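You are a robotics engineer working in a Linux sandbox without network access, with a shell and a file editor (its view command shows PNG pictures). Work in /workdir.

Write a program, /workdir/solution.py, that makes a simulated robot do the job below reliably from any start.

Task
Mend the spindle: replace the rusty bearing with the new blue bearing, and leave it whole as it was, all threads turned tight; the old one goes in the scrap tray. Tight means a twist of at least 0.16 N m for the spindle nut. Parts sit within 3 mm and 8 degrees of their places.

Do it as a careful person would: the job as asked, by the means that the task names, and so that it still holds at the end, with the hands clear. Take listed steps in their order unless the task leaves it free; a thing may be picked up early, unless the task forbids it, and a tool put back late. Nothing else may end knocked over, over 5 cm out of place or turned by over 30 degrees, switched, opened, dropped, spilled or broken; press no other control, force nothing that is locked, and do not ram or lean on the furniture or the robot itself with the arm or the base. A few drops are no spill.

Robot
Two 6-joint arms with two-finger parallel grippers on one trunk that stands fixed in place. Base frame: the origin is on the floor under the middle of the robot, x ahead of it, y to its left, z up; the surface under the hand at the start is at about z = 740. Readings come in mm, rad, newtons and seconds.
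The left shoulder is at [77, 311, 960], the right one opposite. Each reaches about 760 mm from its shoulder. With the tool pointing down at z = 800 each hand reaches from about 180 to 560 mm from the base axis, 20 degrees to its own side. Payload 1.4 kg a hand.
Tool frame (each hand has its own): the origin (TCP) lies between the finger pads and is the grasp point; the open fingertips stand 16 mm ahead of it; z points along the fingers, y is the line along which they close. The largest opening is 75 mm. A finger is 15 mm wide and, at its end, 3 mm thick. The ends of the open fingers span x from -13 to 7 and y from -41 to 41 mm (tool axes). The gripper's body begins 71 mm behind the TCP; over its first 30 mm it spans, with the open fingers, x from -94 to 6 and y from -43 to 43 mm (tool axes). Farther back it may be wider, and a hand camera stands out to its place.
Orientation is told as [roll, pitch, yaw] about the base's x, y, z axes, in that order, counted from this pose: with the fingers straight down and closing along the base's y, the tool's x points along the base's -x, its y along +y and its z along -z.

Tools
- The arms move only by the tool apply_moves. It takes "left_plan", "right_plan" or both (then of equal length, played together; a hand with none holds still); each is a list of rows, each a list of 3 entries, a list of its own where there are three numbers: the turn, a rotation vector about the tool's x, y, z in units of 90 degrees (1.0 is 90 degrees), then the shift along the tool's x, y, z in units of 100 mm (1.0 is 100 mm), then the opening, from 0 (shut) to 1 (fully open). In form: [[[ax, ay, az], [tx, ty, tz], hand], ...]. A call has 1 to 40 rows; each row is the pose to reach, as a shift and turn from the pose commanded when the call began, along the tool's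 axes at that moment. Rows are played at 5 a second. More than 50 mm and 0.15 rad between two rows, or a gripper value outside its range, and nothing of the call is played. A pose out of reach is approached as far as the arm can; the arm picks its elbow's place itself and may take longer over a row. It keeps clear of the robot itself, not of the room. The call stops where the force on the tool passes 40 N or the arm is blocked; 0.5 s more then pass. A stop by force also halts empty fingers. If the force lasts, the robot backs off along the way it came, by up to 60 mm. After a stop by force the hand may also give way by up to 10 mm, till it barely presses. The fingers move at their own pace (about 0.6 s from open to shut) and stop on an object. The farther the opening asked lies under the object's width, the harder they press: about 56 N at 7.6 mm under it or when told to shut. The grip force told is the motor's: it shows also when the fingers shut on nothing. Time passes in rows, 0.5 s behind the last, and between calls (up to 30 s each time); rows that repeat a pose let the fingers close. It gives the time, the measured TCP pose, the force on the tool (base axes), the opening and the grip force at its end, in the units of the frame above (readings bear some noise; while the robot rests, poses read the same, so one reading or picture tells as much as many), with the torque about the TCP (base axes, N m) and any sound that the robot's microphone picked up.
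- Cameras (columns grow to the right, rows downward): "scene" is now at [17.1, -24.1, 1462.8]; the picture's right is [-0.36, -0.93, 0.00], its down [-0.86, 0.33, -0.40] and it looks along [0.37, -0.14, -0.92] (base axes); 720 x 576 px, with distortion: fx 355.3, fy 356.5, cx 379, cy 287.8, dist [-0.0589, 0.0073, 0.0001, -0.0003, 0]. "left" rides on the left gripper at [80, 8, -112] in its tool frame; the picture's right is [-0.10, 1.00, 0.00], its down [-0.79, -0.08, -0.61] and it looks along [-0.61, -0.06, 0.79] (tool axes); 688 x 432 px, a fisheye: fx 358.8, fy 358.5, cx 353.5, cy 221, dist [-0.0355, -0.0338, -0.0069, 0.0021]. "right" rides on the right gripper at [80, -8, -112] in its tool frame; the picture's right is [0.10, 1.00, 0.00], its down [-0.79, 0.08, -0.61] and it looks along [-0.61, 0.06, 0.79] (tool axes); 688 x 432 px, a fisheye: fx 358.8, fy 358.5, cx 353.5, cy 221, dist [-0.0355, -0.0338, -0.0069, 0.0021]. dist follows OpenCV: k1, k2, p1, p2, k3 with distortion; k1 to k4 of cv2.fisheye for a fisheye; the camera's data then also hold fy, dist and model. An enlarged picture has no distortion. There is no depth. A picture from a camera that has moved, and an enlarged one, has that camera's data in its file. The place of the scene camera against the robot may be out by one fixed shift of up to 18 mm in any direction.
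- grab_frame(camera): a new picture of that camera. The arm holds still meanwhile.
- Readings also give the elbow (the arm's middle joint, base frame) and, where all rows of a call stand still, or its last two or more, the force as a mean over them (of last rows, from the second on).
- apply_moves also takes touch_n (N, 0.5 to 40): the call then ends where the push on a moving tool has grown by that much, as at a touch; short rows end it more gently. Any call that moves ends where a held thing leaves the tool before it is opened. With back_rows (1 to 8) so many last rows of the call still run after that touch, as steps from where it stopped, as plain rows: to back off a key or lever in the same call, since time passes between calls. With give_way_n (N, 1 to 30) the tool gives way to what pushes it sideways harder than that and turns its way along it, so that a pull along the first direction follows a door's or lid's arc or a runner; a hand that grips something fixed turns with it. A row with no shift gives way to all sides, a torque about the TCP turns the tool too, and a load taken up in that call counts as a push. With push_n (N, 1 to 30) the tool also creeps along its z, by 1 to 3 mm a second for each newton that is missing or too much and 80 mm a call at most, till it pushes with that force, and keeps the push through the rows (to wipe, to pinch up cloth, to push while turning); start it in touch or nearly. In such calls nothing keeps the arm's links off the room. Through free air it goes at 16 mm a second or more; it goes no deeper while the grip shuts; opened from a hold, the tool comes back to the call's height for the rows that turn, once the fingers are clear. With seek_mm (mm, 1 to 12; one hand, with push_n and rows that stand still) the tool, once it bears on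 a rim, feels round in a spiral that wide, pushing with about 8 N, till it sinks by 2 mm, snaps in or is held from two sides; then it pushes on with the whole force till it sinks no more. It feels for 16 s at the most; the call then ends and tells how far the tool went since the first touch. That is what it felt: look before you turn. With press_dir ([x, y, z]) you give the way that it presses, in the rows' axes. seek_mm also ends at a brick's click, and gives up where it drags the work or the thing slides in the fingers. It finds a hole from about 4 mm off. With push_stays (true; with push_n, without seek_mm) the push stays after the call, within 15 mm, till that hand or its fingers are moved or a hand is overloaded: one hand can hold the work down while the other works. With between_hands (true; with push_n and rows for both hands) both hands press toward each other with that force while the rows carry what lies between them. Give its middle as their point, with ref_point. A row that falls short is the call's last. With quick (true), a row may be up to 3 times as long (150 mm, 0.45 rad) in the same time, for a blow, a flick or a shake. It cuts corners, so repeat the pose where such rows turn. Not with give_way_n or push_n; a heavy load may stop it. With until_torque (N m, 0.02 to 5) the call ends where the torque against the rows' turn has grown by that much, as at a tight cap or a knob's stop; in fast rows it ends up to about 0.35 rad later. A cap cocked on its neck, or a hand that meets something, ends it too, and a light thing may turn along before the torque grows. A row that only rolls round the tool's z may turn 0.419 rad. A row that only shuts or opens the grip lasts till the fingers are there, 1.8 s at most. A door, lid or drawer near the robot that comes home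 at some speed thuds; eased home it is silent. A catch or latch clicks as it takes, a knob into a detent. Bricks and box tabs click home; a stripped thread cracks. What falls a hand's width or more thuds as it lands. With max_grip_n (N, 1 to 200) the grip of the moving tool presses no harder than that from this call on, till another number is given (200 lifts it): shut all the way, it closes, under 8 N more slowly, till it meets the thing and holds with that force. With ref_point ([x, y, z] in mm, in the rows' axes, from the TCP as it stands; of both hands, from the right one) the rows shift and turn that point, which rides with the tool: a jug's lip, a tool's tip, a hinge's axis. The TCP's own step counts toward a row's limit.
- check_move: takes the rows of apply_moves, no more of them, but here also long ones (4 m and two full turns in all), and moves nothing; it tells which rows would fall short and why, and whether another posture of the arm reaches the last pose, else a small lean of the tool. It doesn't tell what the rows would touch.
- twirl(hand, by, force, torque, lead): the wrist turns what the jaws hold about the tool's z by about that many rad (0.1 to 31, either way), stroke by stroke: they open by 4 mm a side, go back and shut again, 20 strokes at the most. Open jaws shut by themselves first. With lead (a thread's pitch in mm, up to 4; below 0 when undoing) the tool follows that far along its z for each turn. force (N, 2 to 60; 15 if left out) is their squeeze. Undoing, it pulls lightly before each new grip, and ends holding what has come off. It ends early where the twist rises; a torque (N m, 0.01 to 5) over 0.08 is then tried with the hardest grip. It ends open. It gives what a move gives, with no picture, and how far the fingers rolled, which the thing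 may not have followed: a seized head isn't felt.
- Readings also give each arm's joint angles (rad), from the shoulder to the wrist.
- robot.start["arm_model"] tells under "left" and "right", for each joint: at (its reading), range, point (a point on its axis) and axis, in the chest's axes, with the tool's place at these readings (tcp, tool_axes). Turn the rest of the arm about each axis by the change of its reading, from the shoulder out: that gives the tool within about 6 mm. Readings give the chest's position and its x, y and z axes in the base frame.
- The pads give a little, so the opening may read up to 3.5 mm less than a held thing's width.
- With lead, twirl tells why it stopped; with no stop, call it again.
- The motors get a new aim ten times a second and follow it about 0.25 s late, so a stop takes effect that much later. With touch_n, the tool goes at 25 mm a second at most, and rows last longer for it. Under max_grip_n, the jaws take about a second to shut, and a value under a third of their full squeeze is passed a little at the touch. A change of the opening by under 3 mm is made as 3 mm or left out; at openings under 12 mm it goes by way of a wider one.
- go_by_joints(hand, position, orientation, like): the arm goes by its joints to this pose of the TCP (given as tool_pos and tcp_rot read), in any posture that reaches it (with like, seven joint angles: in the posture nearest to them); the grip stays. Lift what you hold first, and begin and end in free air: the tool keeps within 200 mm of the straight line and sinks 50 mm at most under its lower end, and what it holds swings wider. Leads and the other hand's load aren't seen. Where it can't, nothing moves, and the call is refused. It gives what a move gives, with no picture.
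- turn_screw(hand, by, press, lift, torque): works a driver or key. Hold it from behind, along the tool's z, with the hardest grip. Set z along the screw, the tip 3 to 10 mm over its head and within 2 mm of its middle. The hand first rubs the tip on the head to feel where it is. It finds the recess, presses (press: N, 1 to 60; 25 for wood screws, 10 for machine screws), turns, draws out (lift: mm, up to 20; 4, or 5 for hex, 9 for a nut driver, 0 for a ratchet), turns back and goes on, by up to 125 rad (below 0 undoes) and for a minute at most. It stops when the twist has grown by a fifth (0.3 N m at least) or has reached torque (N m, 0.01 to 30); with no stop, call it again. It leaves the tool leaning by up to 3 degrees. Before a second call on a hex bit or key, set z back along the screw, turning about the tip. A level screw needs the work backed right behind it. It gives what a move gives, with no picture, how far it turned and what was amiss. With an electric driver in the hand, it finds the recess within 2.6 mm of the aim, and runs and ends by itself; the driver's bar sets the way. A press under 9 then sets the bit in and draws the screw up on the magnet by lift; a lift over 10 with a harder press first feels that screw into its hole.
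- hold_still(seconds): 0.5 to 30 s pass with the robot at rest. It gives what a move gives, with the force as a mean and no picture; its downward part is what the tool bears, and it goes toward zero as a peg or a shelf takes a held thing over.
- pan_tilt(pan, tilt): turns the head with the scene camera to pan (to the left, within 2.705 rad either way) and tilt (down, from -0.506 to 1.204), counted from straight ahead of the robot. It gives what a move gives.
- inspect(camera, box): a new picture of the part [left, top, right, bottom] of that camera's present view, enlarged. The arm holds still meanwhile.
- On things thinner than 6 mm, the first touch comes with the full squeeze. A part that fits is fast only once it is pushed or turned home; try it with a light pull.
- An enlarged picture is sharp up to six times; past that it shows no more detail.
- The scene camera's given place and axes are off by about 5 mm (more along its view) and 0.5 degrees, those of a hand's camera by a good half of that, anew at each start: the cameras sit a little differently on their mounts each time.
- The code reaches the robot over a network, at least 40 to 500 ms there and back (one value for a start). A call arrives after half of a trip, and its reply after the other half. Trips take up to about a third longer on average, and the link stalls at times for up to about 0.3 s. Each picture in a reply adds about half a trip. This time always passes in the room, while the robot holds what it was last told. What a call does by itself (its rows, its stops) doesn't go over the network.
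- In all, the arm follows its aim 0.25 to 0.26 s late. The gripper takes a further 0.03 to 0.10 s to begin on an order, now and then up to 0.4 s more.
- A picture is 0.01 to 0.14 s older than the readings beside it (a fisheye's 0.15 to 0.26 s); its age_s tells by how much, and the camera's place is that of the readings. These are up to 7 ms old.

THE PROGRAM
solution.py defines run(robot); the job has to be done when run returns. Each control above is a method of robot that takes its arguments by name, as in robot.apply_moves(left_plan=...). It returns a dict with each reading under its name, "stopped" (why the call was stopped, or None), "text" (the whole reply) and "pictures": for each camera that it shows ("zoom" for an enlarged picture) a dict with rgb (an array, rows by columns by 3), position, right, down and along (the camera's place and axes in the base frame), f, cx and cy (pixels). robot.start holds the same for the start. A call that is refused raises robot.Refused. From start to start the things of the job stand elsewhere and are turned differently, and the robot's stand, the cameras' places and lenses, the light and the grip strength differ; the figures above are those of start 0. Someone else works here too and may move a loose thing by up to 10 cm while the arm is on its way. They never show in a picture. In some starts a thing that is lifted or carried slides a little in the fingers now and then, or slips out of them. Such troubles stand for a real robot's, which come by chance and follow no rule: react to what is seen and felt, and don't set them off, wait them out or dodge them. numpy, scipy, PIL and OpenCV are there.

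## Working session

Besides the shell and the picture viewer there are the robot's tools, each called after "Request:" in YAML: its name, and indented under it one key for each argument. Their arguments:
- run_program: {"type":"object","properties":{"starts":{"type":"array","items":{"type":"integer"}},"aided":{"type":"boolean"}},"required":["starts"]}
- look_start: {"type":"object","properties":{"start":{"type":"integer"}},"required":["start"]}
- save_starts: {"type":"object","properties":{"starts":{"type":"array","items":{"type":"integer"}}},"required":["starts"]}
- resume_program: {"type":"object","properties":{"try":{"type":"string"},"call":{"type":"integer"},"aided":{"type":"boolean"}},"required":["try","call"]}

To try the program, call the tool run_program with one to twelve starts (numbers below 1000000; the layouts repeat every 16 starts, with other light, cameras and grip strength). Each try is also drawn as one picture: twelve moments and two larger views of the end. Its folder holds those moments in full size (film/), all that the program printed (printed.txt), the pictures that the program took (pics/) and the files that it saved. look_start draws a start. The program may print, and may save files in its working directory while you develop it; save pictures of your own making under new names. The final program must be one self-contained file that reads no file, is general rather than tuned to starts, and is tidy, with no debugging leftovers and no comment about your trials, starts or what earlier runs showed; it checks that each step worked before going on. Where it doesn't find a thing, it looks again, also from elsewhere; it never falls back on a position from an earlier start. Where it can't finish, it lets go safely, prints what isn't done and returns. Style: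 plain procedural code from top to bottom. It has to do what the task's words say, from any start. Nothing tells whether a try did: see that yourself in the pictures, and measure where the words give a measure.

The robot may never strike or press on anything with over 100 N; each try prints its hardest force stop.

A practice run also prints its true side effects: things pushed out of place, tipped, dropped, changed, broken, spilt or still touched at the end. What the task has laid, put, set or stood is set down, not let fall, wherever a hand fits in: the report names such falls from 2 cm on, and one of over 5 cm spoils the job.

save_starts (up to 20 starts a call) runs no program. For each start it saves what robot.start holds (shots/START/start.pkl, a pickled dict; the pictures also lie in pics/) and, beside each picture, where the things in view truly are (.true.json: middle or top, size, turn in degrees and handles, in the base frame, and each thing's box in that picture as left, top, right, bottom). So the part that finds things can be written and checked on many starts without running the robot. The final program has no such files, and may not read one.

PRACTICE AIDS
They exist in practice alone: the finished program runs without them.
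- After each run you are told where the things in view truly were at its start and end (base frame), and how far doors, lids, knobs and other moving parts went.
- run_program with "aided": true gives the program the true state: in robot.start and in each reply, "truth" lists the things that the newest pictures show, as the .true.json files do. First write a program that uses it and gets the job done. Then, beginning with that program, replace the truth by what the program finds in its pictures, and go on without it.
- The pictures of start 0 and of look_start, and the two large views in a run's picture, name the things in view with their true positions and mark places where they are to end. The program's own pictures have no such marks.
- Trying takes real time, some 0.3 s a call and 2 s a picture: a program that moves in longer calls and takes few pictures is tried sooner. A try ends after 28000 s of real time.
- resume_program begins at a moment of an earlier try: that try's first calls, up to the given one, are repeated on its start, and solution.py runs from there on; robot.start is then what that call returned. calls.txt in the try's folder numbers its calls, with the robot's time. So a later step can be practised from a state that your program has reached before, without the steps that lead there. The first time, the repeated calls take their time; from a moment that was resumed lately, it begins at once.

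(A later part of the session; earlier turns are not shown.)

```bash
cd /workdir/dev; cat src/b_*.py src/c_*.py
```

```text
# ---------------------------------------------------------------- the arms

JOINTS = [0, 1, 3, 4, 5, 6]
MOVING_MARGINS = np.array([0.04, 0.04, 0.55, 0.1, 0.04, 0.04])
BENCH_MARGINS = np.array([0.12, 0.12, 0.68, 0.17, 0.12, 0.12])
SHAFT_MARGINS = np.array([0.12, 0.12, 0.82, 0.2, 0.12, 0.12])
FRICTION = np.array([4, 11.5, 8.5, 5.5, 7.5, 6.5]) / 1000
SHAKE = np.outer([0, 2, -2, 1.7, -1.7, 1.4, -1.4, 1.1, -1.1, 0.8, -0.8, 0], FRICTION * (1, 1, -1, -1, 1, 1))
WIDEST = 75.0
GRIP_N = 40


def arm_chain(start, side):
    model = start['arm_model'][side]
    chest = rigid(np.array(start['chest axes']).T, start['chest position'])
    axes = np.array(model['axis'])[JOINTS] @ chest[:3, :3].T
    tool = rigid(Rotation.from_matrix(np.array(model['tool_axes']).T).as_matrix(), model['tcp'])
    return {'points': apply(chest, np.array(model['point'])[JOINTS]), 'axes': axes / norm(axes, axis=1)[:, None],
            'at': np.array(model['at'])[JOINTS], 'range': np.array(model['range'])[JOINTS].T, 'tool': chest @ tool}


def forward(chain, joints):
    """The tool's pose, and how its turn and shift change with each joint."""
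    pose, points, axes = np.eye(4), [], []
    rotations = turn(chain['axes'] * (joints - chain['at'])[:, None])
    for point, axis, rotation in zip(chain['points'], chain['axes'], rotations):
        points.append(pose[:3, :3] @ point + pose[:3, 3])
        axes.append(pose[:3, :3] @ axis)
        pose = pose @ rigid(rotation, point - rotation @ point)
    pose = pose @ chain['tool']
    return pose, np.hstack([axes, np.cross(axes, pose[:3, 3] - points)]).T


def inverse(chain, goal, joints, limits=(-9, 9)):
    """The joints that give a pose, and how far (mm) they fall short.  At the limits, the tool keeps its place and leans."""
    weight = np.array([50, 50, 50, 1, 1, 1.0])
    for _ in range(40):
        pose, slope = forward(chain, joints)
        gap, slope = difference(goal, pose) * weight, slope * weight[:, None]
        beyond = joints - np.clip(joints, *limits)
        stiffness = 1e7 * (beyond != 0)
        change = np.linalg.solve(slope.T @ slope + np.diag(stiffness + 1 + 0.3 * norm(gap) ** 2),
                                 slope.T @ gap - stiffness * beyond)
        joints = joints + change
        if norm(change) < 2e-4:
            break
    return joints, norm(gap)


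def new_hand(robot, side):
    """A hand's state.  error: six offsets of the joints and a shift, from the readings to the true pose, with their
    covariance doubt; sag: how far the joints rest from their aim; mount: the camera's pose and held: the held part's
    pose, both in the tool's frame."""
    hand = {'side': side, 'chain': arm_chain(robot.start, side), 'opening': 1.0, 'part': None, 'held': None,
            'mount': None, 'calibrated': False, 'parked': False, 'sag': np.zeros(6), 'error': np.zeros(9),
            'doubt': np.diag([0.01, 0.01, 0.01, 0.02, 0.03, 0.04, 10, 10, 10]) ** 2}
    note(hand, robot.start)
    hand['aim'] = hand['read']
    return hand


def note(hand, reply):
    side = hand['side']
    read = rigid(Rotation.from_euler('xyz', reply[side + '_tcp_rot']).as_matrix() @ DOWN, reply[side + '_tool_pos'])
    joints = inverse(hand['chain'], read, np.array(reply[side + '_joint angles'])[JOINTS])[0]
    hand.update(read=read, joints=joints, width=reply[side + '_gripper_width'], twist=reply[side + '_wrist_torque'][2])


def true_pose(hand, joints):
    return rigid(shift=hand['error'][6:]) @ forward(hand['chain'], joints + hand['error'][:6])[0]


def where(hand):
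    return true_pose(hand, hand['joints'])


def load_pose(hand):
    return where(hand) @ hand['held']


def joints_for(hand, pose, joints, margins=MOVING_MARGINS):
    offsets, shift = hand['error'][:6], hand['error'][6:]
    limits = hand['chain']['range'] + offsets + np.outer((1, -1), margins)
    joints, short = inverse(hand['chain'], rigid(shift=-shift) @ pose, joints + offsets, limits)
    return joints - offsets, short


def reachable(hand, poses, margins=BENCH_MARGINS):
    joints = hand['chain']['at']
    for pose in poses:
        joints, short = joints_for(hand, pose, joints, margins)
        if short > 0.2:
            return False
    return True


def shoulder(hand):
    return hand['chain']['points'][0]


def outward(hand, point):
    """The heading from the hand's shoulder to a point."""
    x, y = (point - shoulder(hand))[:2]
    return np.degrees(np.arctan2(y, x))


def learn(hand, pose):
    """Corrects the hand's error by a seen pose of the tool (a Kalman step)."""
    slope = np.hstack([forward(hand['chain'], hand['joints'] + hand['error'][:6])[1], np.eye(6)[:, 3:]])
    doubt = hand['doubt'] + np.diag([0.0015] * 6 + [0.5] * 3) ** 2
    gain = doubt @ slope.T @ inv(slope @ doubt @ slope.T + np.diag([0.002] * 3 + [0.2] * 3) ** 2)
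    hand['error'] = hand['error'] + gain @ difference(pose, where(hand))
    hand['doubt'] = doubt - gain @ slope @ doubt


def send(robot, hand, aims, openings, **options):
    """Plays one call of rows.  Tells whether it was stopped, and notices a part that has left the fingers."""
    rows = []
    for aim, opening in zip(aims, openings):
        change = inv(hand['aim']) @ aim
        spin = Rotation.from_matrix(change[:3, :3]).as_rotvec() / (np.pi / 2)
        rows.append([spin.tolist(), (change[:3, 3] / 100).tolist(), float(opening)])
    reply = robot.apply_moves(**{hand['side'] + '_plan': rows}, **options)
    note(hand, reply)
    hand['aim'] = hand['read'] if reply['stopped'] else aims[-1]
    part = hand['part']
    if part and (hand['width'] < 2 * part['radius'] - 8 or 'left the tool' in (reply['stopped'] or '')):
        part.update(pose=load_pose(hand), lost=True)
        hand['part'] = None
        raise Mishap(f"the {part['name']} slipped out of the fingers")
    return bool(reply['stopped'])


def play(robot, hand, poses, shake=False, **options):
    """Leads the tool through true poses, each joint aimed ahead by its friction and sag.  A fading shake at the end
    frees the joints of their friction.  Tells whether it was stopped."""
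    chain, joints = hand['chain'], hand['joints']
    lead = np.clip(inverse(chain, hand['aim'], joints)[0] - joints - hand['sag'], -FRICTION, FRICTION)
    targets = []
    for pose in poses:
        before, joints = joints, joints_for(hand, pose, joints)[0]
        lead = np.clip(lead + 8 * (joints - before), -FRICTION, FRICTION)
        targets.append(joints + lead)
    if shake:
        targets[-1:] = joints + SHAKE
    aims = [hand['aim']]
    for target in targets:
        aims += line(aims[-1], forward(chain, target + hand['sag'])[0], 45)
    return any(send(robot, hand, aims[k:k + 40], [hand['opening']] * 40, **options) for k in range(1, len(aims), 40))


def follow(robot, hand, poses, shake=False):
    if play(robot, hand, poses, shake):
        raise Mishap(f"the {hand['side']} hand met something")


def move(robot, hand, goal, pace=12, shake=False):
    follow(robot, hand, line(where(hand), goal, pace), shake)


def settle(robot, hand, goal, near=1.0, pace=8):
    """Brings the tool to a pose in free air, to within about so many mm."""
    for attempt in range(9):
        move(robot, hand, goal, pace, shake=True)
        miss = norm(difference(goal, where(hand)) * (60, 60, 30, 1, 1, 0.6))
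        gap = joints_for(hand, goal, hand['joints'])[0] - hand['joints']
        hand['sag'] = np.clip(hand['sag'] + (0.7 if miss > 3 else 0.35) * gap, -2.5 * FRICTION, 2.5 * FRICTION)
        if miss < near * (1 + 0.15 * attempt):
            return
    if miss > 5:
        raise Mishap(f"the {hand['side']} hand doesn't get to its place")


def touch_down(job, hand, goal):
    """Lowers the held part through a pose of the tool, in steps that press with a few newtons at most, until it is borne."""
    while underside(hand['part'], load_pose(hand)) > job['level'] - 20:
        before = where(hand)[2, 3]
        move(job['robot'], hand, raised(goal, min(before, goal[2, 3]) - 7 - goal[2, 3]), 4, shake=True)
        if before - where(hand)[2, 3] < 1.5:
            return
    raise Mishap('nothing bears the part')


def jaws(robot, hand, width, grip=GRIP_N):
    """Eases the arm where it stands, then opens or shuts the fingers."""
    before, hand['opening'] = hand['opening'], min(1.0, width / WIDEST)
    aim = forward(hand['chain'], hand['joints'] + hand['sag'])[0]
    aims = line(hand['aim'], aim, 45)
    send(robot, hand, aims + [aim] * 2, [before] * len(aims) + [hand['opening']] * 2, max_grip_n=grip)


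# ---------------------------------------------------------------- the map of the bench

CELL = 2.0
MAP_CORNER = np.array([130.0, -640.0])
MAP = MAP_CORNER + CELL * np.moveaxis(np.mgrid[:360, :640], 0, -1)
ROUGH_LEVEL = 740.0
ROBOT_SHELF = box((100, 160), (-430, 430), [900])


def map_at(level):
    return np.dstack([MAP, np.full(MAP.shape[:2], level)])


def look_up(grid, points):
    index = np.clip(np.round((points[..., :2] - MAP_CORNER) / CELL).astype(int), 0, np.array(grid.shape) - 1)
    return grid[index[..., 0], index[..., 1]]


def footprint(points):
    """The cells within the convex outline of points."""
    corners = np.round((points[:, :2] - MAP_CORNER) / CELL).astype(np.int32)[:, ::-1].copy()
    return cv2.fillConvexPoly(np.zeros(MAP.shape[:2], np.uint8), cv2.convexHull(corners), 1) > 0


def disc(radius):
    size = 2 * int(radius / CELL) + 1
    return cv2.getStructuringElement(cv2.MORPH_ELLIPSE, (size, size))


def grown(mask, radius):
    return cv2.dilate(mask.astype(np.uint8), disc(radius)) > 0


def shrunk(mask, radius):
    return ~grown(~mask, radius)


def depth_in(mask):
    return CELL * cv2.distanceTransform(mask.astype(np.uint8), cv2.DIST_L2, 5)


def patches(mask, least):
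    """The mask's connected patches of at least that area, the largest first."""
    _, labels, stats, _ = cv2.connectedComponentsWithStats(mask.astype(np.uint8))
    areas = stats[1:, cv2.CC_STAT_AREA] * CELL ** 2
    return [labels == k + 1 for k in np.argsort(-areas) if areas[k] >= least]


def on_shaft(job, part):
    return part['pose'] is not None and apart(part['pose'][:3, 3], job['place'][:3, 3]) < 12


def resting(job, but=None):
    """The parts that lie at a known place."""
    away = [hand['part'] for hand in job['hands']] + [but]
    return [part for part in job['parts'] if not part['lost'] and not any(part is other for other in away)]


def blocks(job, but=None, spindle=True):
    """The corners of convex blocks round all that is known to stand on the bench."""
    found = [apply(job['place'], block) for block in STAND_BLOCKS if spindle]
    found += [apply(job['tray'], block) for block in TRAY_BLOCKS if job['tray'] is not None]
    return found + [apply(part['pose'], part['block']) for part in resting(job, but) if spindle or not on_shaft(job, part)]


def heights(job, margin, but=None, spindle=True):
    """How high it is at every cell, each thing widened by a margin.  Large unknown things count as steep hills."""
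    grid = job['level'] + np.minimum(3 * depth_in(job['tall']), 300)
    for block in blocks(job, but, spindle) + [ROBOT_SHELF]:
        grid = np.maximum(grid, footprint(block) * block[:, 2].max())
    return cv2.dilate(grid.astype(np.float32), disc(margin))


def shortfall(grid, pose, points):
    """How far a pose would have to rise for points that ride with it to clear the map."""
    points = apply(pose, points)
    return (look_up(grid, points) - points[:, 2]).max()


def contrast(image):
    """How much each cell differs from the bench's own colour, which may drift slowly across the map; over 1 is much."""
    image = np.log(image)
    before_robot = (np.abs(MAP - (470, 0)) < (140, 400)).all(2)
    usual = np.nanmedian(image[before_robot], axis=0)
    for _ in range(3):
        change = np.nan_to_num(image - usual, nan=9)
        unlike = np.maximum(np.abs(change).max(2) / 0.19, np.ptp(change, axis=2) / 0.11)
        weight = cv2.GaussianBlur((unlike < 1).astype(np.float32), (0, 0), 25)[..., None]
        usual = cv2.GaussianBlur(np.where(unlike[..., None] < 1, image, 0), (0, 0), 25) / (weight + 1e-9)
    return unlike


def find_tray(job, picture):
    """Notes the tray's pose if all of it shows in the picture."""
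    camera = camera_pose(picture)
    red, green, blue = np.moveaxis(colours(picture, camera, map_at(job['level'] + 13)), -1, 0)
    for patch in patches(grown((red > 1.7 * green) & (red > 1.7 * blue), 2), 9000):
        centre, size, angle = cv2.minAreaRect(MAP[patch].astype(np.float32))
        if 145 < max(size) < 200 and 105 < min(size) < 160:
            yaw = angle if size[0] > size[1] else angle + 90
            job['tray'] = rigid(turn(UP * np.radians(yaw)), (*centre, job['level']))
            return


def map_bench(job, picture):
    """Notes the bare bench, large things such as the leaflet, and parts that are gone from their places.  Gives the
    places of small unknown things."""
    camera = camera_pose(picture)
    unlike = contrast(colours(picture, camera, map_at(job['level'])))
    pieces = patches(shrunk(unlike < 1, 4) & (MAP[..., 0] > 200), 20000)
    if not pieces:
        return []
    for part in resting(job):
        if not on_shaft(job, part) and (unlike[footprint(apply(part['pose'], part['block']))] < 1).mean() > 0.7:
            part['lost'] = True
    bench = footprint(MAP[pieces[0]])
    unknown = bench & (unlike > 1) & (unlike < 40)
    eye = camera[:3, 3]
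    for block in blocks(job):
        shadow = eye + (block - eye) * (eye[2] - job['level']) / (eye[2] - block[:, 2:])
        unknown &= ~grown(footprint(shadow), 7)
    job['tall'] = np.zeros_like(bench)
    for patch in patches(grown(shrunk(grown(unknown, 6), 42), 36), 10000):
        job['tall'] |= footprint(MAP[unknown & grown(patch, 18)])
    job['bench'], job['bare'] = bench, bench & ~job['tall'] & ~grown(shrunk(unknown, 2), 2)
    marked = unknown & (unlike > 2) & ~grown(job['tall'], 6) & shrunk(bench, 6)
    return [np.append(MAP[patch].mean(0), job['level']) for patch in patches(shrunk(grown(marked, 8), 10), 40)]


def scene_picture(job):
    return job['robot'].grab_frame(camera='scene')['pictures']['scene']


def enlarged(job, picture, point):
    """A new picture of the scene camera, enlarged round a point."""
    size = np.array(picture['rgb'].shape[1::-1])
    corner = np.clip(pixels(picture, apply(inv(camera_pose(picture)), point)) - size / 10, 0, size * 0.8).astype(int)
    return job['robot'].inspect(camera='scene', box=[*corner.tolist(), *(corner + size // 5).tolist()])['pictures']['zoom']


def spindle_body(job):
    return joined(STAND, *[part['make'](part['seat']) for part in job['parts'] if part['seated']])


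def find_spindle(job, picture):
    """Tries the spindle's model on the green things in view, the nearest first, and notes its pose."""
    red, green, blue = np.moveaxis(colours(picture, camera_pose(picture), map_at(ROUGH_LEVEL + 65)), -1, 0)
    spots = [MAP[patch].mean(0) for patch in patches((green > 1.6 * red) & (green > 1.15 * blue), 500)]
    body = spindle_body(job)
    for x, y in sorted(spots, key=norm)[:4]:
        zoom = enlarged(job, picture, (x, y, ROUGH_LEVEL + 50))
        guesses = [rigid(turn(UP * yaw), (x + 5, y, ROUGH_LEVEL)) for yaw in np.radians(np.arange(-80, 100, 20))]
        pose, share = best_fit(fit(zoom, camera_pose(zoom), body, guess, [0.01, 0.01, 0.2, 20, 20, 20], reach=60)
                               for guess in guesses)
        if share > 0.45:
            job['place'], job['level'] = rigid(turn(UP * np.radians(heading(pose))), pose[:3, 3]), pose[2, 3]
            return True
    return False
```

```bash
cd /workdir/dev; cat src/d_*.py
```

```text
# ---------------------------------------------------------------- ways through the air

SAFE_HEIGHT = 55
LEANS = range(-40, 50, 5)
YAWS = (0, 20, -20, 40, -40, 60, -60, 80, -80)


def airspace(job):
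    return np.maximum(heights(job, 14), job['level'] + SAFE_HEIGHT) + 9


def riders(width, part=None, held=None):
    """Points of the gripper and of the part in it."""
    return np.vstack([gripper_points(width)] + ([apply(held, part['block'])] if part else []))


def hovering(air, pose, points):
    return raised(pose, max(0, shortfall(air, pose, points)))


def travel(job, hand, goal):
    """Lifts the tool clear and brings it over everything to the goal, or as low over the goal as is clear."""
    air, points, start = airspace(job), riders(hand['width'], hand['part'], hand['held']), where(hand)
    pace = 14 if hand['part'] else 24
    last = joints_for(hand, goal, hand['chain']['at'])[0]
    steps = np.linspace(0, 1, len(line(start, goal, pace)) + 1)
    path = [rigid(true_pose(hand, hand['joints'] + s * (last - hand['joints']))[:3, :3],
                  start[:3, 3] + s * (goal - start)[:3, 3]) for s in steps[:-1]] + [goal]
    needed = np.array([max(0, shortfall(air, pose, points)) for pose in path])
    lifts = (needed - pace * np.abs(np.subtract.outer(*[np.arange(len(path))] * 2))).max(1)
    path = [raised(pose, lift) for pose, lift in zip(path, lifts)]
    hand['parked'] = False
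    follow(job['robot'], hand, line(start, path[0], 10) + path[1:] + line(path[-1], raised(goal, needed[-1]), 12), shake=True)


def parking(hand):
    side = 1 if hand['side'] == 'left' else -1
    return facing(np.array([250, 470 * side, 1025]), 20 * side, 0)


def park(job, hand):
    if not hand['parked']:
        if job['bench'] is None:
            move(job['robot'], hand, parking(hand), 24)
        else:
            travel(job, hand, parking(hand))
        hand['parked'] = True


def viewpoint(job, hand, point, yaws=YAWS):
    """A pose in free air from which the hand's camera sees a point before the fingers."""
    air, points = airspace(job), riders(WIDEST)
    for distance, lean, yaw in itertools.product((280, 340, 400, 460), (15, 25, 5, 35), yaws):
        pose = facing(point, outward(hand, point) + yaw, lean, (80 - 0.42 * distance, 0, 0.906 * distance - 112))
        if shortfall(air, raised(pose, -20), points) <= 0 and reachable(hand, [pose]):
            return pose
    return None


# ---------------------------------------------------------------- looking with the hands

SHOWS = 0.4


def photo(job, hand, box=(210, 0, 490, 280)):
    return job['robot'].inspect(camera=hand['side'], box=list(box))['pictures']['zoom']


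def eye(hand):
    return where(hand) @ hand['mount']


def screens(job, hand=None, but=None, spindle=True):
    """The known things, each with its pose, that may hide something from a camera."""
    found = [(part['body'], part['pose']) for part in resting(job, but) if spindle or not part['seated']]
    found += [(STAND, job['place'])] if spindle else []
    if hand:
        found.append((gripper_shape(hand['width']), where(hand)))
        found += [(hand['part']['body'], load_pose(hand))] if hand['part'] else []
    return found


def sight(job, hand, picture, turns=0.02, shifts=3, reaches=(20,)):
    """Corrects the hand's pose by the spindle in its picture."""
    tool, pose = where(hand), job['place']
    for reach in reaches:
        pose, share = fit(picture, eye(hand), spindle_body(job), pose, [turns] * 3 + [shifts] * 3,
                          screens(job, hand, spindle=False), reach, tool[:3, 3])
    if share < SHOWS:
        raise Mishap(f"the {hand['side']} hand doesn't see the spindle")
    learn(hand, job['place'] @ inv(pose) @ tool)


def calibrate(job, hand):
    """Finds where the hand's camera sits from the fingers in its picture, and the arm's error from the spindle."""
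    for yaws in (YAWS, (40, 20, 0), (-40, -20, 0)):
        pose = viewpoint(job, hand, job['place'][:3, 3] + 60 * UP, yaws)
        if pose is None:
            raise Unfinished(f"the {hand['side']} hand finds no view of the spindle")
        travel(job, hand, pose)
        if hand['mount'] is None:
            picture = photo(job, hand, (210, 100, 490, 380))
            given = inv(hand['read']) @ camera_pose(picture)
            fingers, share = fit(picture, given, finger_edges(hand['width']), np.eye(4), [0.004] * 3 + [3] * 3, reach=30)
            if share < SHOWS:
                continue
            hand['mount'] = inv(fingers) @ given
        sight(job, hand, photo(job, hand), 0.06, 10, (60, 40) if hand['calibrated'] else (160, 100, 60, 40))
        hand['calibrated'] = True
    if not hand['calibrated']:
        raise Mishap(f"the {hand['side']} camera doesn't see its fingers")


def put_to_work(job, hand):
    for other in job['hands']:
        if other is not hand:
            park(job, other)
    if not hand['calibrated']:
        calibrate(job, hand)


def note_pose(job, part, pose):
    """Notes where a part is.  Of two like ends, the upper one or that nearer to the robot counts as its top."""
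    if part['reversible'] and pose[:3, 2] @ (-0.2, 0, 1) < 0:
        pose = pose @ rigid(DOWN, UP * part['height'])
    part.update(pose=pose, lost=False)
    seat = job['place'][2, 3] + part['seat']
    part['seated'] = on_shaft(job, part) and abs(pose[2, 3] - seat) < 2.5 and tilt(pose) < 6


def look_at(job, hand, part, close=True):
    """Notes a part's pose anew from the hand's picture, which it gives.  Unless the noted pose is known to be close,
    the part may lie some way off and otherwise."""
    picture = photo(job, hand)
    if on_shaft(job, part):
        part['seated'] = False
        sight(job, hand, picture)
        pose, share = fit(picture, eye(hand), part['body'], part['pose'], [0.03, 0.03, 0.1, 1.5, 1.5, 2],
                          screens(job, hand, part), 15)
    elif close:
        pose, share = fit(picture, eye(hand), part['body'], part['pose'], [0.03, 0.03, 0.1, 3, 3, 3],
                          screens(job, hand, part), 25)
    else:
        guesses = [part['pose']] + lying_poses(part, np.append(middle(part)[:2], underside(part, part['pose'])))
        pose, share = recognise(job, part, picture, eye(hand), guesses, 30, hand)
    if share < SHOWS:
        part['lost'] = True
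        raise Mishap(f"the {part['name']} isn't where it was")
    note_pose(job, part, pose)
    return picture


def check_hold(job, hand, picture):
    """Notes how the part sits in the fingers."""
    part, gripper = hand['part'], [(gripper_shape(hand['width']), np.eye(4))]
    pose, share = fit(picture, hand['mount'], part['body'], hand['held'], [0.03, 0.15, 0.1, 3, 2, 3], gripper, 40, (0, 0, 10))
    if share < SHOWS:
        raise Mishap(f"the {part['name']} doesn't show in the fingers")
    hand['held'] = pose


def is_rusty(job, picture, camera, part, pose):
    """Whether a bearing's seal, on the side towards the camera, is brown rather than blue."""
    angle = np.linspace(0, 2 * np.pi, 60)
    top = part['height'] * (apply(inv(pose), camera[:3, 3])[2] > 0)
    ring = apply(pose, np.column_stack([15.3 * np.cos(angle), 15.3 * np.sin(angle), top + 0 * angle]))
    seen = in_sight(apply(inv(camera), ring), [(body, inv(camera) @ at) for body, at in screens(job, but=part)])
    red, _, blue = colours(picture, camera, ring[None])[0].T
    return np.nanmedian(((blue - red) / (blue + red))[seen if seen.any() else ~seen]) < 0.05


def looks_bare(job, hand, site):
    """Whether nothing lies on the bench round a site, as far as the hand's camera sees it."""
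    points, camera = map_at(job['level'])[norm(MAP - site[:2], axis=2) < 50], eye(hand)
    seen = np.ones(len(points), bool)
    for shift in np.vstack([np.eye(3), -np.eye(3)]) * 5:
        seen &= in_sight(apply(inv(camera), points + shift), [(body, inv(camera) @ at) for body, at in screens(job, hand)])
    colour = np.log(colours(photo(job, hand), camera, points[None])[0])
    colour = colour[seen & np.isfinite(colour[:, 0])]
    if len(colour) < 50:
        return True
    usual = np.median(colour, axis=0)
    return (np.abs(colour - usual).max(1) > 0.35).mean() < 0.02 and usual[0] < usual[1] + 0.3


# ---------------------------------------------------------------- looking for things

def lying_poses(part, spot):
    """The ways in which a part may lie on a spot: on its foot, on its head or on its side."""
    ends = (0,) if part['reversible'] else (0, 180)
    ways = [(end, yaw, part['height'] / 2) for end in ends for yaw in range(0, 180, 30 if part['name'] == 'pulley' else 180)]
    ways += [(90, yaw, part['radius']) for yaw in range(0, 180 * len(ends), 30)]
    return [rigid(Rotation.from_euler('xyz', [0, over, yaw], degrees=True).as_matrix(), spot + UP * height)
            @ rigid(shift=-UP * part['height'] / 2) for over, yaw, height in ways]


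def plausibility(job, part, pose):
    """0 for a pose that is another thing's, and less than 1 for a part that doesn't stand."""
    centre, points = apply(pose, UP * part['height'] / 2), apply(inv(job['place']) @ pose, part['block'])
    in_stand = ((norm(points[:, :2], axis=1) < 18) & (points[:, 2] < 28)).any()
    if in_stand or any(norm(centre - middle(other)) < 10 and not other['seated'] for other in resting(job, part)):
        return 0.0
    return 1.0 if tilt(pose) < 8 or tilt(pose) > 172 else 0.87


def recognise(job, part, picture, camera, guesses, slack, hand=None):
    """The best fit of a part near one of the guesses.  The best few are also tried propped up on something."""
    hiding, waist = screens(job, hand, part), UP * part['height'] / 2
    reach = slack * picture['f'] / norm(guesses[0][:3, 3] - camera[:3, 3])
    fits = [fit(picture, camera, part['body'], guess, [0.04, 0.04, 0.3, slack, slack, 4], hiding, reach, apply(guess, waist))
            for guess in guesses]
    for pose, _ in sorted(fits, key=lambda result: -result[1])[:3]:
        for vector in np.vstack([np.eye(3)[:2], -np.eye(3)[:2], np.zeros(3)]) * 0.3:
            guess = about(apply(pose, waist), vector) @ pose
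            propped, share = fit(picture, camera, part['body'], guess, [0.3] * 3 + [10] * 3, hiding, 0, apply(pose, waist))
            fits.append((propped, share - 0.04))
    pose, share = best_fit((pose, share * plausibility(job, part, pose)) for pose, share in fits)
    if share > SHOWS and 'bearing' in part['name'] and is_rusty(job, picture, camera, part, pose) != part['rusty']:
        return pose, 0.0
    return pose, share


def survey(job):
    """Parks the hands, maps the bench from the head and looks for the lost parts."""
    for hand in job['hands']:
        park(job, hand)
    picture = scene_picture(job)
    find_tray(job, picture)
    spots = map_bench(job, picture)
    zooms = [enlarged(job, picture, spot) for spot in spots[:6]]
    for part in job['parts']:
        if part['lost']:
            pose, share = best_fit(recognise(job, part, zoom, camera_pose(zoom), lying_poses(part, spot), 25)
                                   for spot, zoom in zip(spots, zooms))
            if share > SHOWS:
                note_pose(job, part, pose)


def hideouts(job, part):
    """Points at which to look for a part that the head doesn't find, each with the poses to try there."""
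    centre, ground = job['place'][:3, 3], heights(job, 0, part)
    yield centre + 80 * UP, [raised(job['place'], z) for z in np.arange(part['seat'], SHAFT_TOP + 4, 4)], 2
    points = [centre + 60 * turn(UP * angle)[0] for angle in np.radians(np.arange(0, 360, 60))]
    points += [] if job['tray'] is None else [job['tray'][:3, 3]]
    points += [middle(other) + (30, 0, 0) for other in resting(job, part) if not on_shaft(job, other)]
    if part['pose'] is not None:
        last = middle(part)
        points += [last + step for step in box((0, -90, 90), (0, -90, 90), [0])]
        points.sort(key=lambda point: apart(point, last))
    for point in points:
        spots = point + box((0, -45, 45), (0, -45, 45), [0])
        spots[:, 2] = look_up(ground, spots)
        guesses = [pose for spot in spots if spot[2] < job['level'] + 30 for pose in lying_poses(part, spot)]
        if guesses and look_up(job['bench'], point):
            yield np.append(point[:2], job['level']), guesses, 28


def seek(job, part):
    """Looks for a lost part from the head, then with the hands."""
    part['laid aside'] = False
    survey(job)
    for point, guesses, slack in hideouts(job, part):
        if not part['lost']:
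            return
        hand = next((hand for hand in job['hands'] if viewpoint(job, hand, point) is not None), None)
        if hand:
            put_to_work(job, hand)
            travel(job, hand, viewpoint(job, hand, point))
            picture = photo(job, hand)
            if apart(point, job['place'][:3, 3]) < 70:
                sight(job, hand, picture)
            pose, share = recognise(job, part, picture, eye(hand), guesses, slack, hand)
            if share > SHOWS + 0.1:
                note_pose(job, part, pose)
    if part['lost']:
        raise Mishap(f"the {part['name']} is nowhere to be seen")
```

```bash
cd /workdir/dev; sed -n 1,300p src/e_*.py
```

```text
# ---------------------------------------------------------------- planning grips and places

ASKEW = 12
LEAN_LIMITS = ((-46, 52), (-41, 47), (-36, 42), (-28, 36), (-15, 30))


def opening_for(part):
    return min(WIDEST, 2 * (part['radius'] + part['play']))


def grasp(part, yaw, lean):
    """The tool pose that grips a part so that the fingertips stay clear of what it stands on, now and later."""
    askew = tilt(part['pose']) > ASKEW
    tips = 9.5 if askew else 6 * np.cos(np.radians(lean)) + 7 * abs(np.sin(np.radians(lean)))
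    point = apply(part['pose'], UP * (part['tips'] + tips))
    point[2] = max(point[2], underside(part, part['pose']) + tips + 2) if askew else point[2]
    return facing(point, yaw, lean, (0, 0, 10))


def grips(job, hand, part):
    """The ways to grip a part, each with how awkward it is.  If the part is askew, the fingers close across its axis.
    The farther off the spindle, the more the tool should lean, since a bent elbow is the steadier."""
    ahead, axis = outward(hand, middle(part)), part['pose'][:3, 2]
    best_lean = np.interp(apart(shoulder(job['hands'][0]), job['place'][:3, 3]), (440, 480), (16, 25))
    yaws = np.add(YAWS, ahead)
    if ASKEW < tilt(part['pose']) < 180 - ASKEW:
        yaws = np.add((0, 180), np.degrees(np.arctan2(axis[1], axis[0])))
    for yaw, lean in itertools.product(yaws, LEANS):
        grip = grasp(part, yaw, lean)
        leans = np.array([lean, leaning(inv(part['pose']) @ grip)])
        failures = sum(norm(difference(grip, failed) * (60, 60, 60, 1, 1, 1)) < 30 for failed in part['failed grips'])
        yield grip, abs(wrapped(yaw - ahead)) / 4 + np.abs(leans - best_lean).max() + 25 * failures


def room_for(job, hand, part, spot):
    """What a hand has to clear when it takes or leaves a part at a spot."""
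    at_shaft = apart(spot, job['place'][:3, 3]) < 12
    line_of_sight = np.linspace((80, 0, -112), (20, 0, -28), 10)
    return {'hand': hand, 'part': part, 'air': airspace(job), 'ground': heights(job, 0.6 * part['play'], part, not at_shaft),
            'gripper': np.vstack([gripper_points(opening_for(part)), line_of_sight]),
            'margins': SHAFT_MARGINS if at_shaft else BENCH_MARGINS}


def has_room(room, pose, held):
    """Whether the hand gets to a pose from above.  A part that seems to sink into the ground shows the ground too high."""
    part = apply(held, room['part']['block'])
    if shortfall(room['ground'], pose, room['gripper']) > 1 + np.clip(shortfall(room['ground'], pose, part), 0, 5):
        return False
    poses = pose, hovering(room['air'], pose, np.vstack([room['gripper'], part]))
    return reachable(room['hand'], poses, room['margins'])


def set_down_pose(room, held, goal, keyed=False, limits=(-90, 90)):
    """A tool pose that stands the held part at the goal, as nearly upright as the limits of the tool's lean allow.  A
    part that stays askew is laid crosswise, where the wrist can lean both ways; a keyed one turns by half turns only."""
    pose, site = goal @ inv(held), goal[:3, 3]
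    pose = about(site, pose[:3, 1] * np.radians(leaning(pose) - np.clip(leaning(pose), *limits))) @ pose
    foot, fingertips = underside(room['part'], pose @ held), apply(pose, room['gripper'])[:, 2].min()
    pose = raised(pose, site[2] - np.clip(fingertips, foot - 5, foot))
    away = wrapped(outward(room['hand'], site) - heading(pose))
    turns = away + np.array((90, -90) if tilt(pose @ held) > 30 else YAWS)
    if keyed:
        turns = [a for a in (0, 180) if abs(wrapped(away - a)) < 50]
    return next((one for one in (spun(pose, site, a) for a in turns) if has_room(room, one, held)), None)


def goal_for(job, part, target):
    return raised(job['tray'], TRAY_FLOOR) if target == 'tray' else raised(job['place'], part['seat'])


def ways(job, part, target):
    """The ways to take a part on towards the target, the handiest first, each as a hand, a grip, an aim (the target, or
    a site on the bench) and the room at the part and at the target.  Only the nearer hand works at the spindle."""
    found = []
    for rank, hand in enumerate(job['hands'][:1 if on_shaft(job, part) else 2]):
        rooms = [room_for(job, hand, part, spot) for spot in (middle(part), goal_for(job, part, target)[:3, 3])]
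        for grip, cost in grips(job, hand, part):
            found.append((cost + 8 * rank + (100 if part['laid aside'] else 17), hand, grip, 'aside', *rooms))
            if target != 'aside' and tilt(part['pose']) < ASKEW and (target == 'tray' or rank == 0):
                found.append((cost + 8 * rank, hand, grip, target, *rooms))
    return [way[1:] for way in sorted(found, key=lambda way: way[0])]


def plan(job, part, target):
    """The hand, the grip and the aim for a part.  In a tight spot, the fingers open less."""
    goal, keyed = goal_for(job, part, target), target == 'spindle' and part['name'] == 'pulley'
    for play in (11, 7, 4):
        part['play'] = play
        for hand, grip, aim, here, there in ways(job, part, target):
            held = inv(grip) @ part['pose']
            if has_room(here, grip, held) and (aim == 'aside' or set_down_pose(there, held, goal, keyed) is not None):
                return hand, grip, aim
    raise Unfinished(f"no hand gets at the {part['name']}")


def bare_sites(job, hand, shared, spacing):
    """Sites on the bare bench near the spindle, the best first, within the hand's reach or, if shared, within both's."""
    from_spindle = norm(MAP - job['place'][:2, 3], axis=2)
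    cost = from_spindle + 1.5 * np.maximum(0, 110 - depth_in(job['bench']))
    cost += 0.4 * norm(MAP - ((300, 0) if shared else (350, 1.2 * shoulder(hand)[1])), axis=2)
    cost[(depth_in(job['bare'] & (heights(job, 0) < job['level'] + 1)) < spacing) | (from_spindle < 2.1 * spacing)] = np.inf
    sites = []
    while np.isfinite(cost.min()) and len(sites) < 60:
        site = np.append(MAP[np.unravel_index(cost.argmin(), cost.shape)], job['level'])
        cost[norm(MAP - site[:2], axis=2) < 25] = np.inf
        if all(reachable(one, [facing(site + z * UP, outward(one, site), 20) for z in (15, 90)])
               for one in (job['hands'] if shared else [hand])):
            sites.append(site)
    return sites


def plan_site(job, hand, shared):
    """The tool pose that puts the held part down on a bare site, as upright as it can be.  Where it may stay on its
    side, it gets more room."""
    room = room_for(job, hand, hand['part'], np.zeros(3))
    sites = bare_sites(job, hand, shared, 105) if abs(leaning(inv(hand['held']))) > 70 else []
    for limits, site in itertools.product(LEAN_LIMITS, sites or bare_sites(job, hand, shared, 58)):
        pose = set_down_pose(room, hand['held'], rigid(shift=site), limits=limits)
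        if pose is not None:
            return pose
    raise Unfinished(f"there's no room to lay the {hand['part']['name']} down")


# ---------------------------------------------------------------- taking and leaving parts

def close_on(job, hand, part):
    held = inv(where(hand)) @ part['pose']
    jaws(job['robot'], hand, 0)
    if abs(hand['width'] - (2 * part['radius'] - 1.2)) > 2.6:
        jaws(job['robot'], hand, opening_for(part))
        raise Mishap(f"the fingers missed the {part['name']}")
    centre, axis = apply(held, UP * part['height'] / 2), held[:3, 2]
    hand.update(part=part, held=about(centre, np.cross(axis, axis * (1, 0, 1)), (0, -centre[1], 0)) @ held)
    part['seated'] = False


def let_go(job, hand):
    part, hand['part'] = hand['part'], None
    part['pose'] = load_pose(hand)
    jaws(job['robot'], hand, opening_for(part))
    return part


def take(job, hand, part, grip):
    """Goes down on a part, looks once more and grips it.  A part that lies under the housing's rim is drawn out."""
    travel(job, hand, grip)
    if abs(hand['opening'] * WIDEST - opening_for(part)) > 1:
        jaws(job['robot'], hand, opening_for(part))
    before = middle(part)
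    settle(job['robot'], hand, raised(grip, 8), 2)
    look_at(job, hand, part)
    settle(job['robot'], hand, rigid(shift=middle(part) - before) @ grip, 1.2)
    close_on(job, hand, part)
    away = (middle(part) - job['place'][:3, 3]) * (1, 1, 0)
    overhang = part['radius'] + 36 - norm(away)
    if overhang > 0 and not on_shaft(job, part):
        move(job['robot'], hand, rigid(shift=8 * UP + overhang * away / norm(away)) @ where(hand), 5, shake=True)


def leave(job, hand):
    """Lets go of the part, draws the fingers back and sees where it stands."""
    part = let_go(job, hand)
    hand['sag'] = np.zeros(6)
    move(job['robot'], hand, raised(where(hand), 20), 8, shake=True)
    look_at(job, hand, part, close=tilt(part['pose']) < 6)


def set_down(job, hand, pose):
    settle(job['robot'], hand, raised(pose, 12), 2.5)
    touch_down(job, hand, pose)
    if where(hand)[2, 3] > pose[2, 3] + 8:
        raise Mishap(f"something is in the way of the {hand['part']['name']}")
    leave(job, hand)


def lay_aside(job, hand, shared=False):
    travel(job, hand, where(hand))
    check_hold(job, hand, photo(job, hand))
    for _ in range(5):
        pose = plan_site(job, hand, shared)
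        site = (pose @ hand['held'])[:3, 3]
        travel(job, hand, pose)
        if looks_bare(job, hand, site):
            hand['part']['laid aside'] = True
            return set_down(job, hand, pose)
        job['bare'] &= norm(MAP - site[:2], axis=2) > 40
    raise Mishap('every site is taken')


def tray_pose(job, hand):
    goal = goal_for(job, hand['part'], 'tray')
    pose = set_down_pose(room_for(job, hand, hand['part'], goal[:3, 3]), hand['held'], goal)
    if pose is None:
        raise Mishap("the hand doesn't get into the tray")
    return pose


def lay_in_tray(job, hand):
    travel(job, hand, raised(tray_pose(job, hand), 100))
    check_hold(job, hand, photo(job, hand))
    picture = job['robot'].grab_frame(camera=hand['side'])['pictures'][hand['side']]
    pose, share = fit(picture, eye(hand), TRAY, job['tray'], [0.02, 0.02, 0.15, 20, 20, 4], screens(job, hand), 50)
    if share < SHOWS:
        job['tray'] = None
        raise Mishap("the tray isn't where it was")
    job['tray'] = rigid(turn(UP * np.radians(heading(pose))), pose[:3, 3])
    pose = tray_pose(job, hand)
    travel(job, hand, pose)
    set_down(job, hand, pose)


# ---------------------------------------------------------------- work at the spindle

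FIRM_TWIST = 0.3


def foot_height(job, hand):
    return load_pose(hand)[2, 3] - job['level']


def on_axis(job, hand, height, yaw):
    """The tool pose that holds the part upright on the shaft's axis, with its foot at a height and the tool at a yaw."""
    pose = raised(job['place'], height) @ inv(hand['held'])
    return spun(pose, job['place'][:3, 3], wrapped(yaw - heading(pose)))


def keyed_yaw(job, hand):
    """The tool's yaw at which the held part goes on; for the pulley, that at which its flats match the shaft's."""
    yaw = outward(hand, job['place'][:3, 3])
    if hand['part']['name'] == 'pulley':
        yaw += wrapped(heading(job['place'] @ inv(hand['held'])) - yaw, 180)
    return yaw


def line_up(job, hand, height, swing=0.0):
    """Brings the held part onto the shaft's axis, by the part and the spindle in one picture."""
    settle(job['robot'], hand, on_axis(job, hand, height, keyed_yaw(job, hand) + swing), 2)
    picture = photo(job, hand)
    check_hold(job, hand, picture)
    sight(job, hand, picture)
    settle(job['robot'], hand, on_axis(job, hand, height, keyed_yaw(job, hand) + swing))


def come_over(job, hand, swing=0.0):
    travel(job, hand, where(hand))
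    check_hold(job, hand, photo(job, hand))
    travel(job, hand, on_axis(job, hand, SHAFT_TOP + 10, keyed_yaw(job, hand) + swing))
    line_up(job, hand, SHAFT_TOP + 7, swing)


def slide_on(job, hand):
    """Lowers the held part down the shaft in shaken steps, and lines it up anew wherever it catches."""
    seat = hand['part']['seat']
    come_over(job, hand)
    for swing in (0, 0, 2.5, -2.5, 5, -5, 8, -8):
        yaw, before = keyed_yaw(job, hand) + swing, np.inf
        while foot_height(job, hand) < before - 2:
            before = foot_height(job, hand)
            move(job['robot'], hand, on_axis(job, hand, max(before - 13, seat - 7), yaw), 4, shake=True)
        if foot_height(job, hand) < seat + 2:
            return leave(job, hand)
        line_up(job, hand, foot_height(job, hand) + 8)
    raise Mishap(f"the {hand['part']['name']} doesn't slide home")


def swing_for(job, hand, pose):
    """How far the tool, leaning as in a pose, can swing round the shaft either way from outward."""
    centre = job['place'][:3, 3]
    ground, points = heights(job, 8, spindle=False), gripper_points(56)
    pose = spun(pose, centre, outward(hand, centre) - heading(pose))
    for swing in (90, 75, 60, 45, 30, 15):
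        poses = [spun(pose, centre, degrees, rise) for degrees in np.linspace(-swing, swing, 7) for rise in (-6, 12)]
        if all(shortfall(ground, one, points) < 0 for one in poses) and reachable(hand, poses, SHAFT_MARGINS):
            return swing
    return 0


def plan_strokes(job, hand, nut):
    """The lean at which the hand swings farthest round the nut, and that swing."""
    swing, lean = max(((swing_for(job, hand, grasp(nut, 0, lean)), lean) for lean in (11, 14, 8, 17, 20, 23, 26)),
                      key=lambda way: way[0])
    if not swing:
        raise Unfinished("the hand can't turn the nut")
    return swing, lean


def grip_nut(job, hand, nut, yaw, lean, look):
    """Swings the open fingers round the nut to a yaw and grips it there."""
    centre = job['place'][:3, 3]
    start = raised(grasp(nut, heading(where(hand)), lean), 3)
    ahead = outward(hand, centre)
    follow(job['robot'], hand, line(where(hand), start, 8) + arc(start, centre, yaw - ahead - wrapped(heading(start) - ahead)))
    if look:
        settle(job['robot'], hand, raised(grasp(nut, yaw, lean), 4), 2)
        look_at(job, hand, nut)
        nut['pose'] = raised(job['place'], nut['pose'][2, 3] - job['level'])
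    settle(job['robot'], hand, grasp(nut, yaw, lean), 1.2)
    close_on(job, hand, nut)
```

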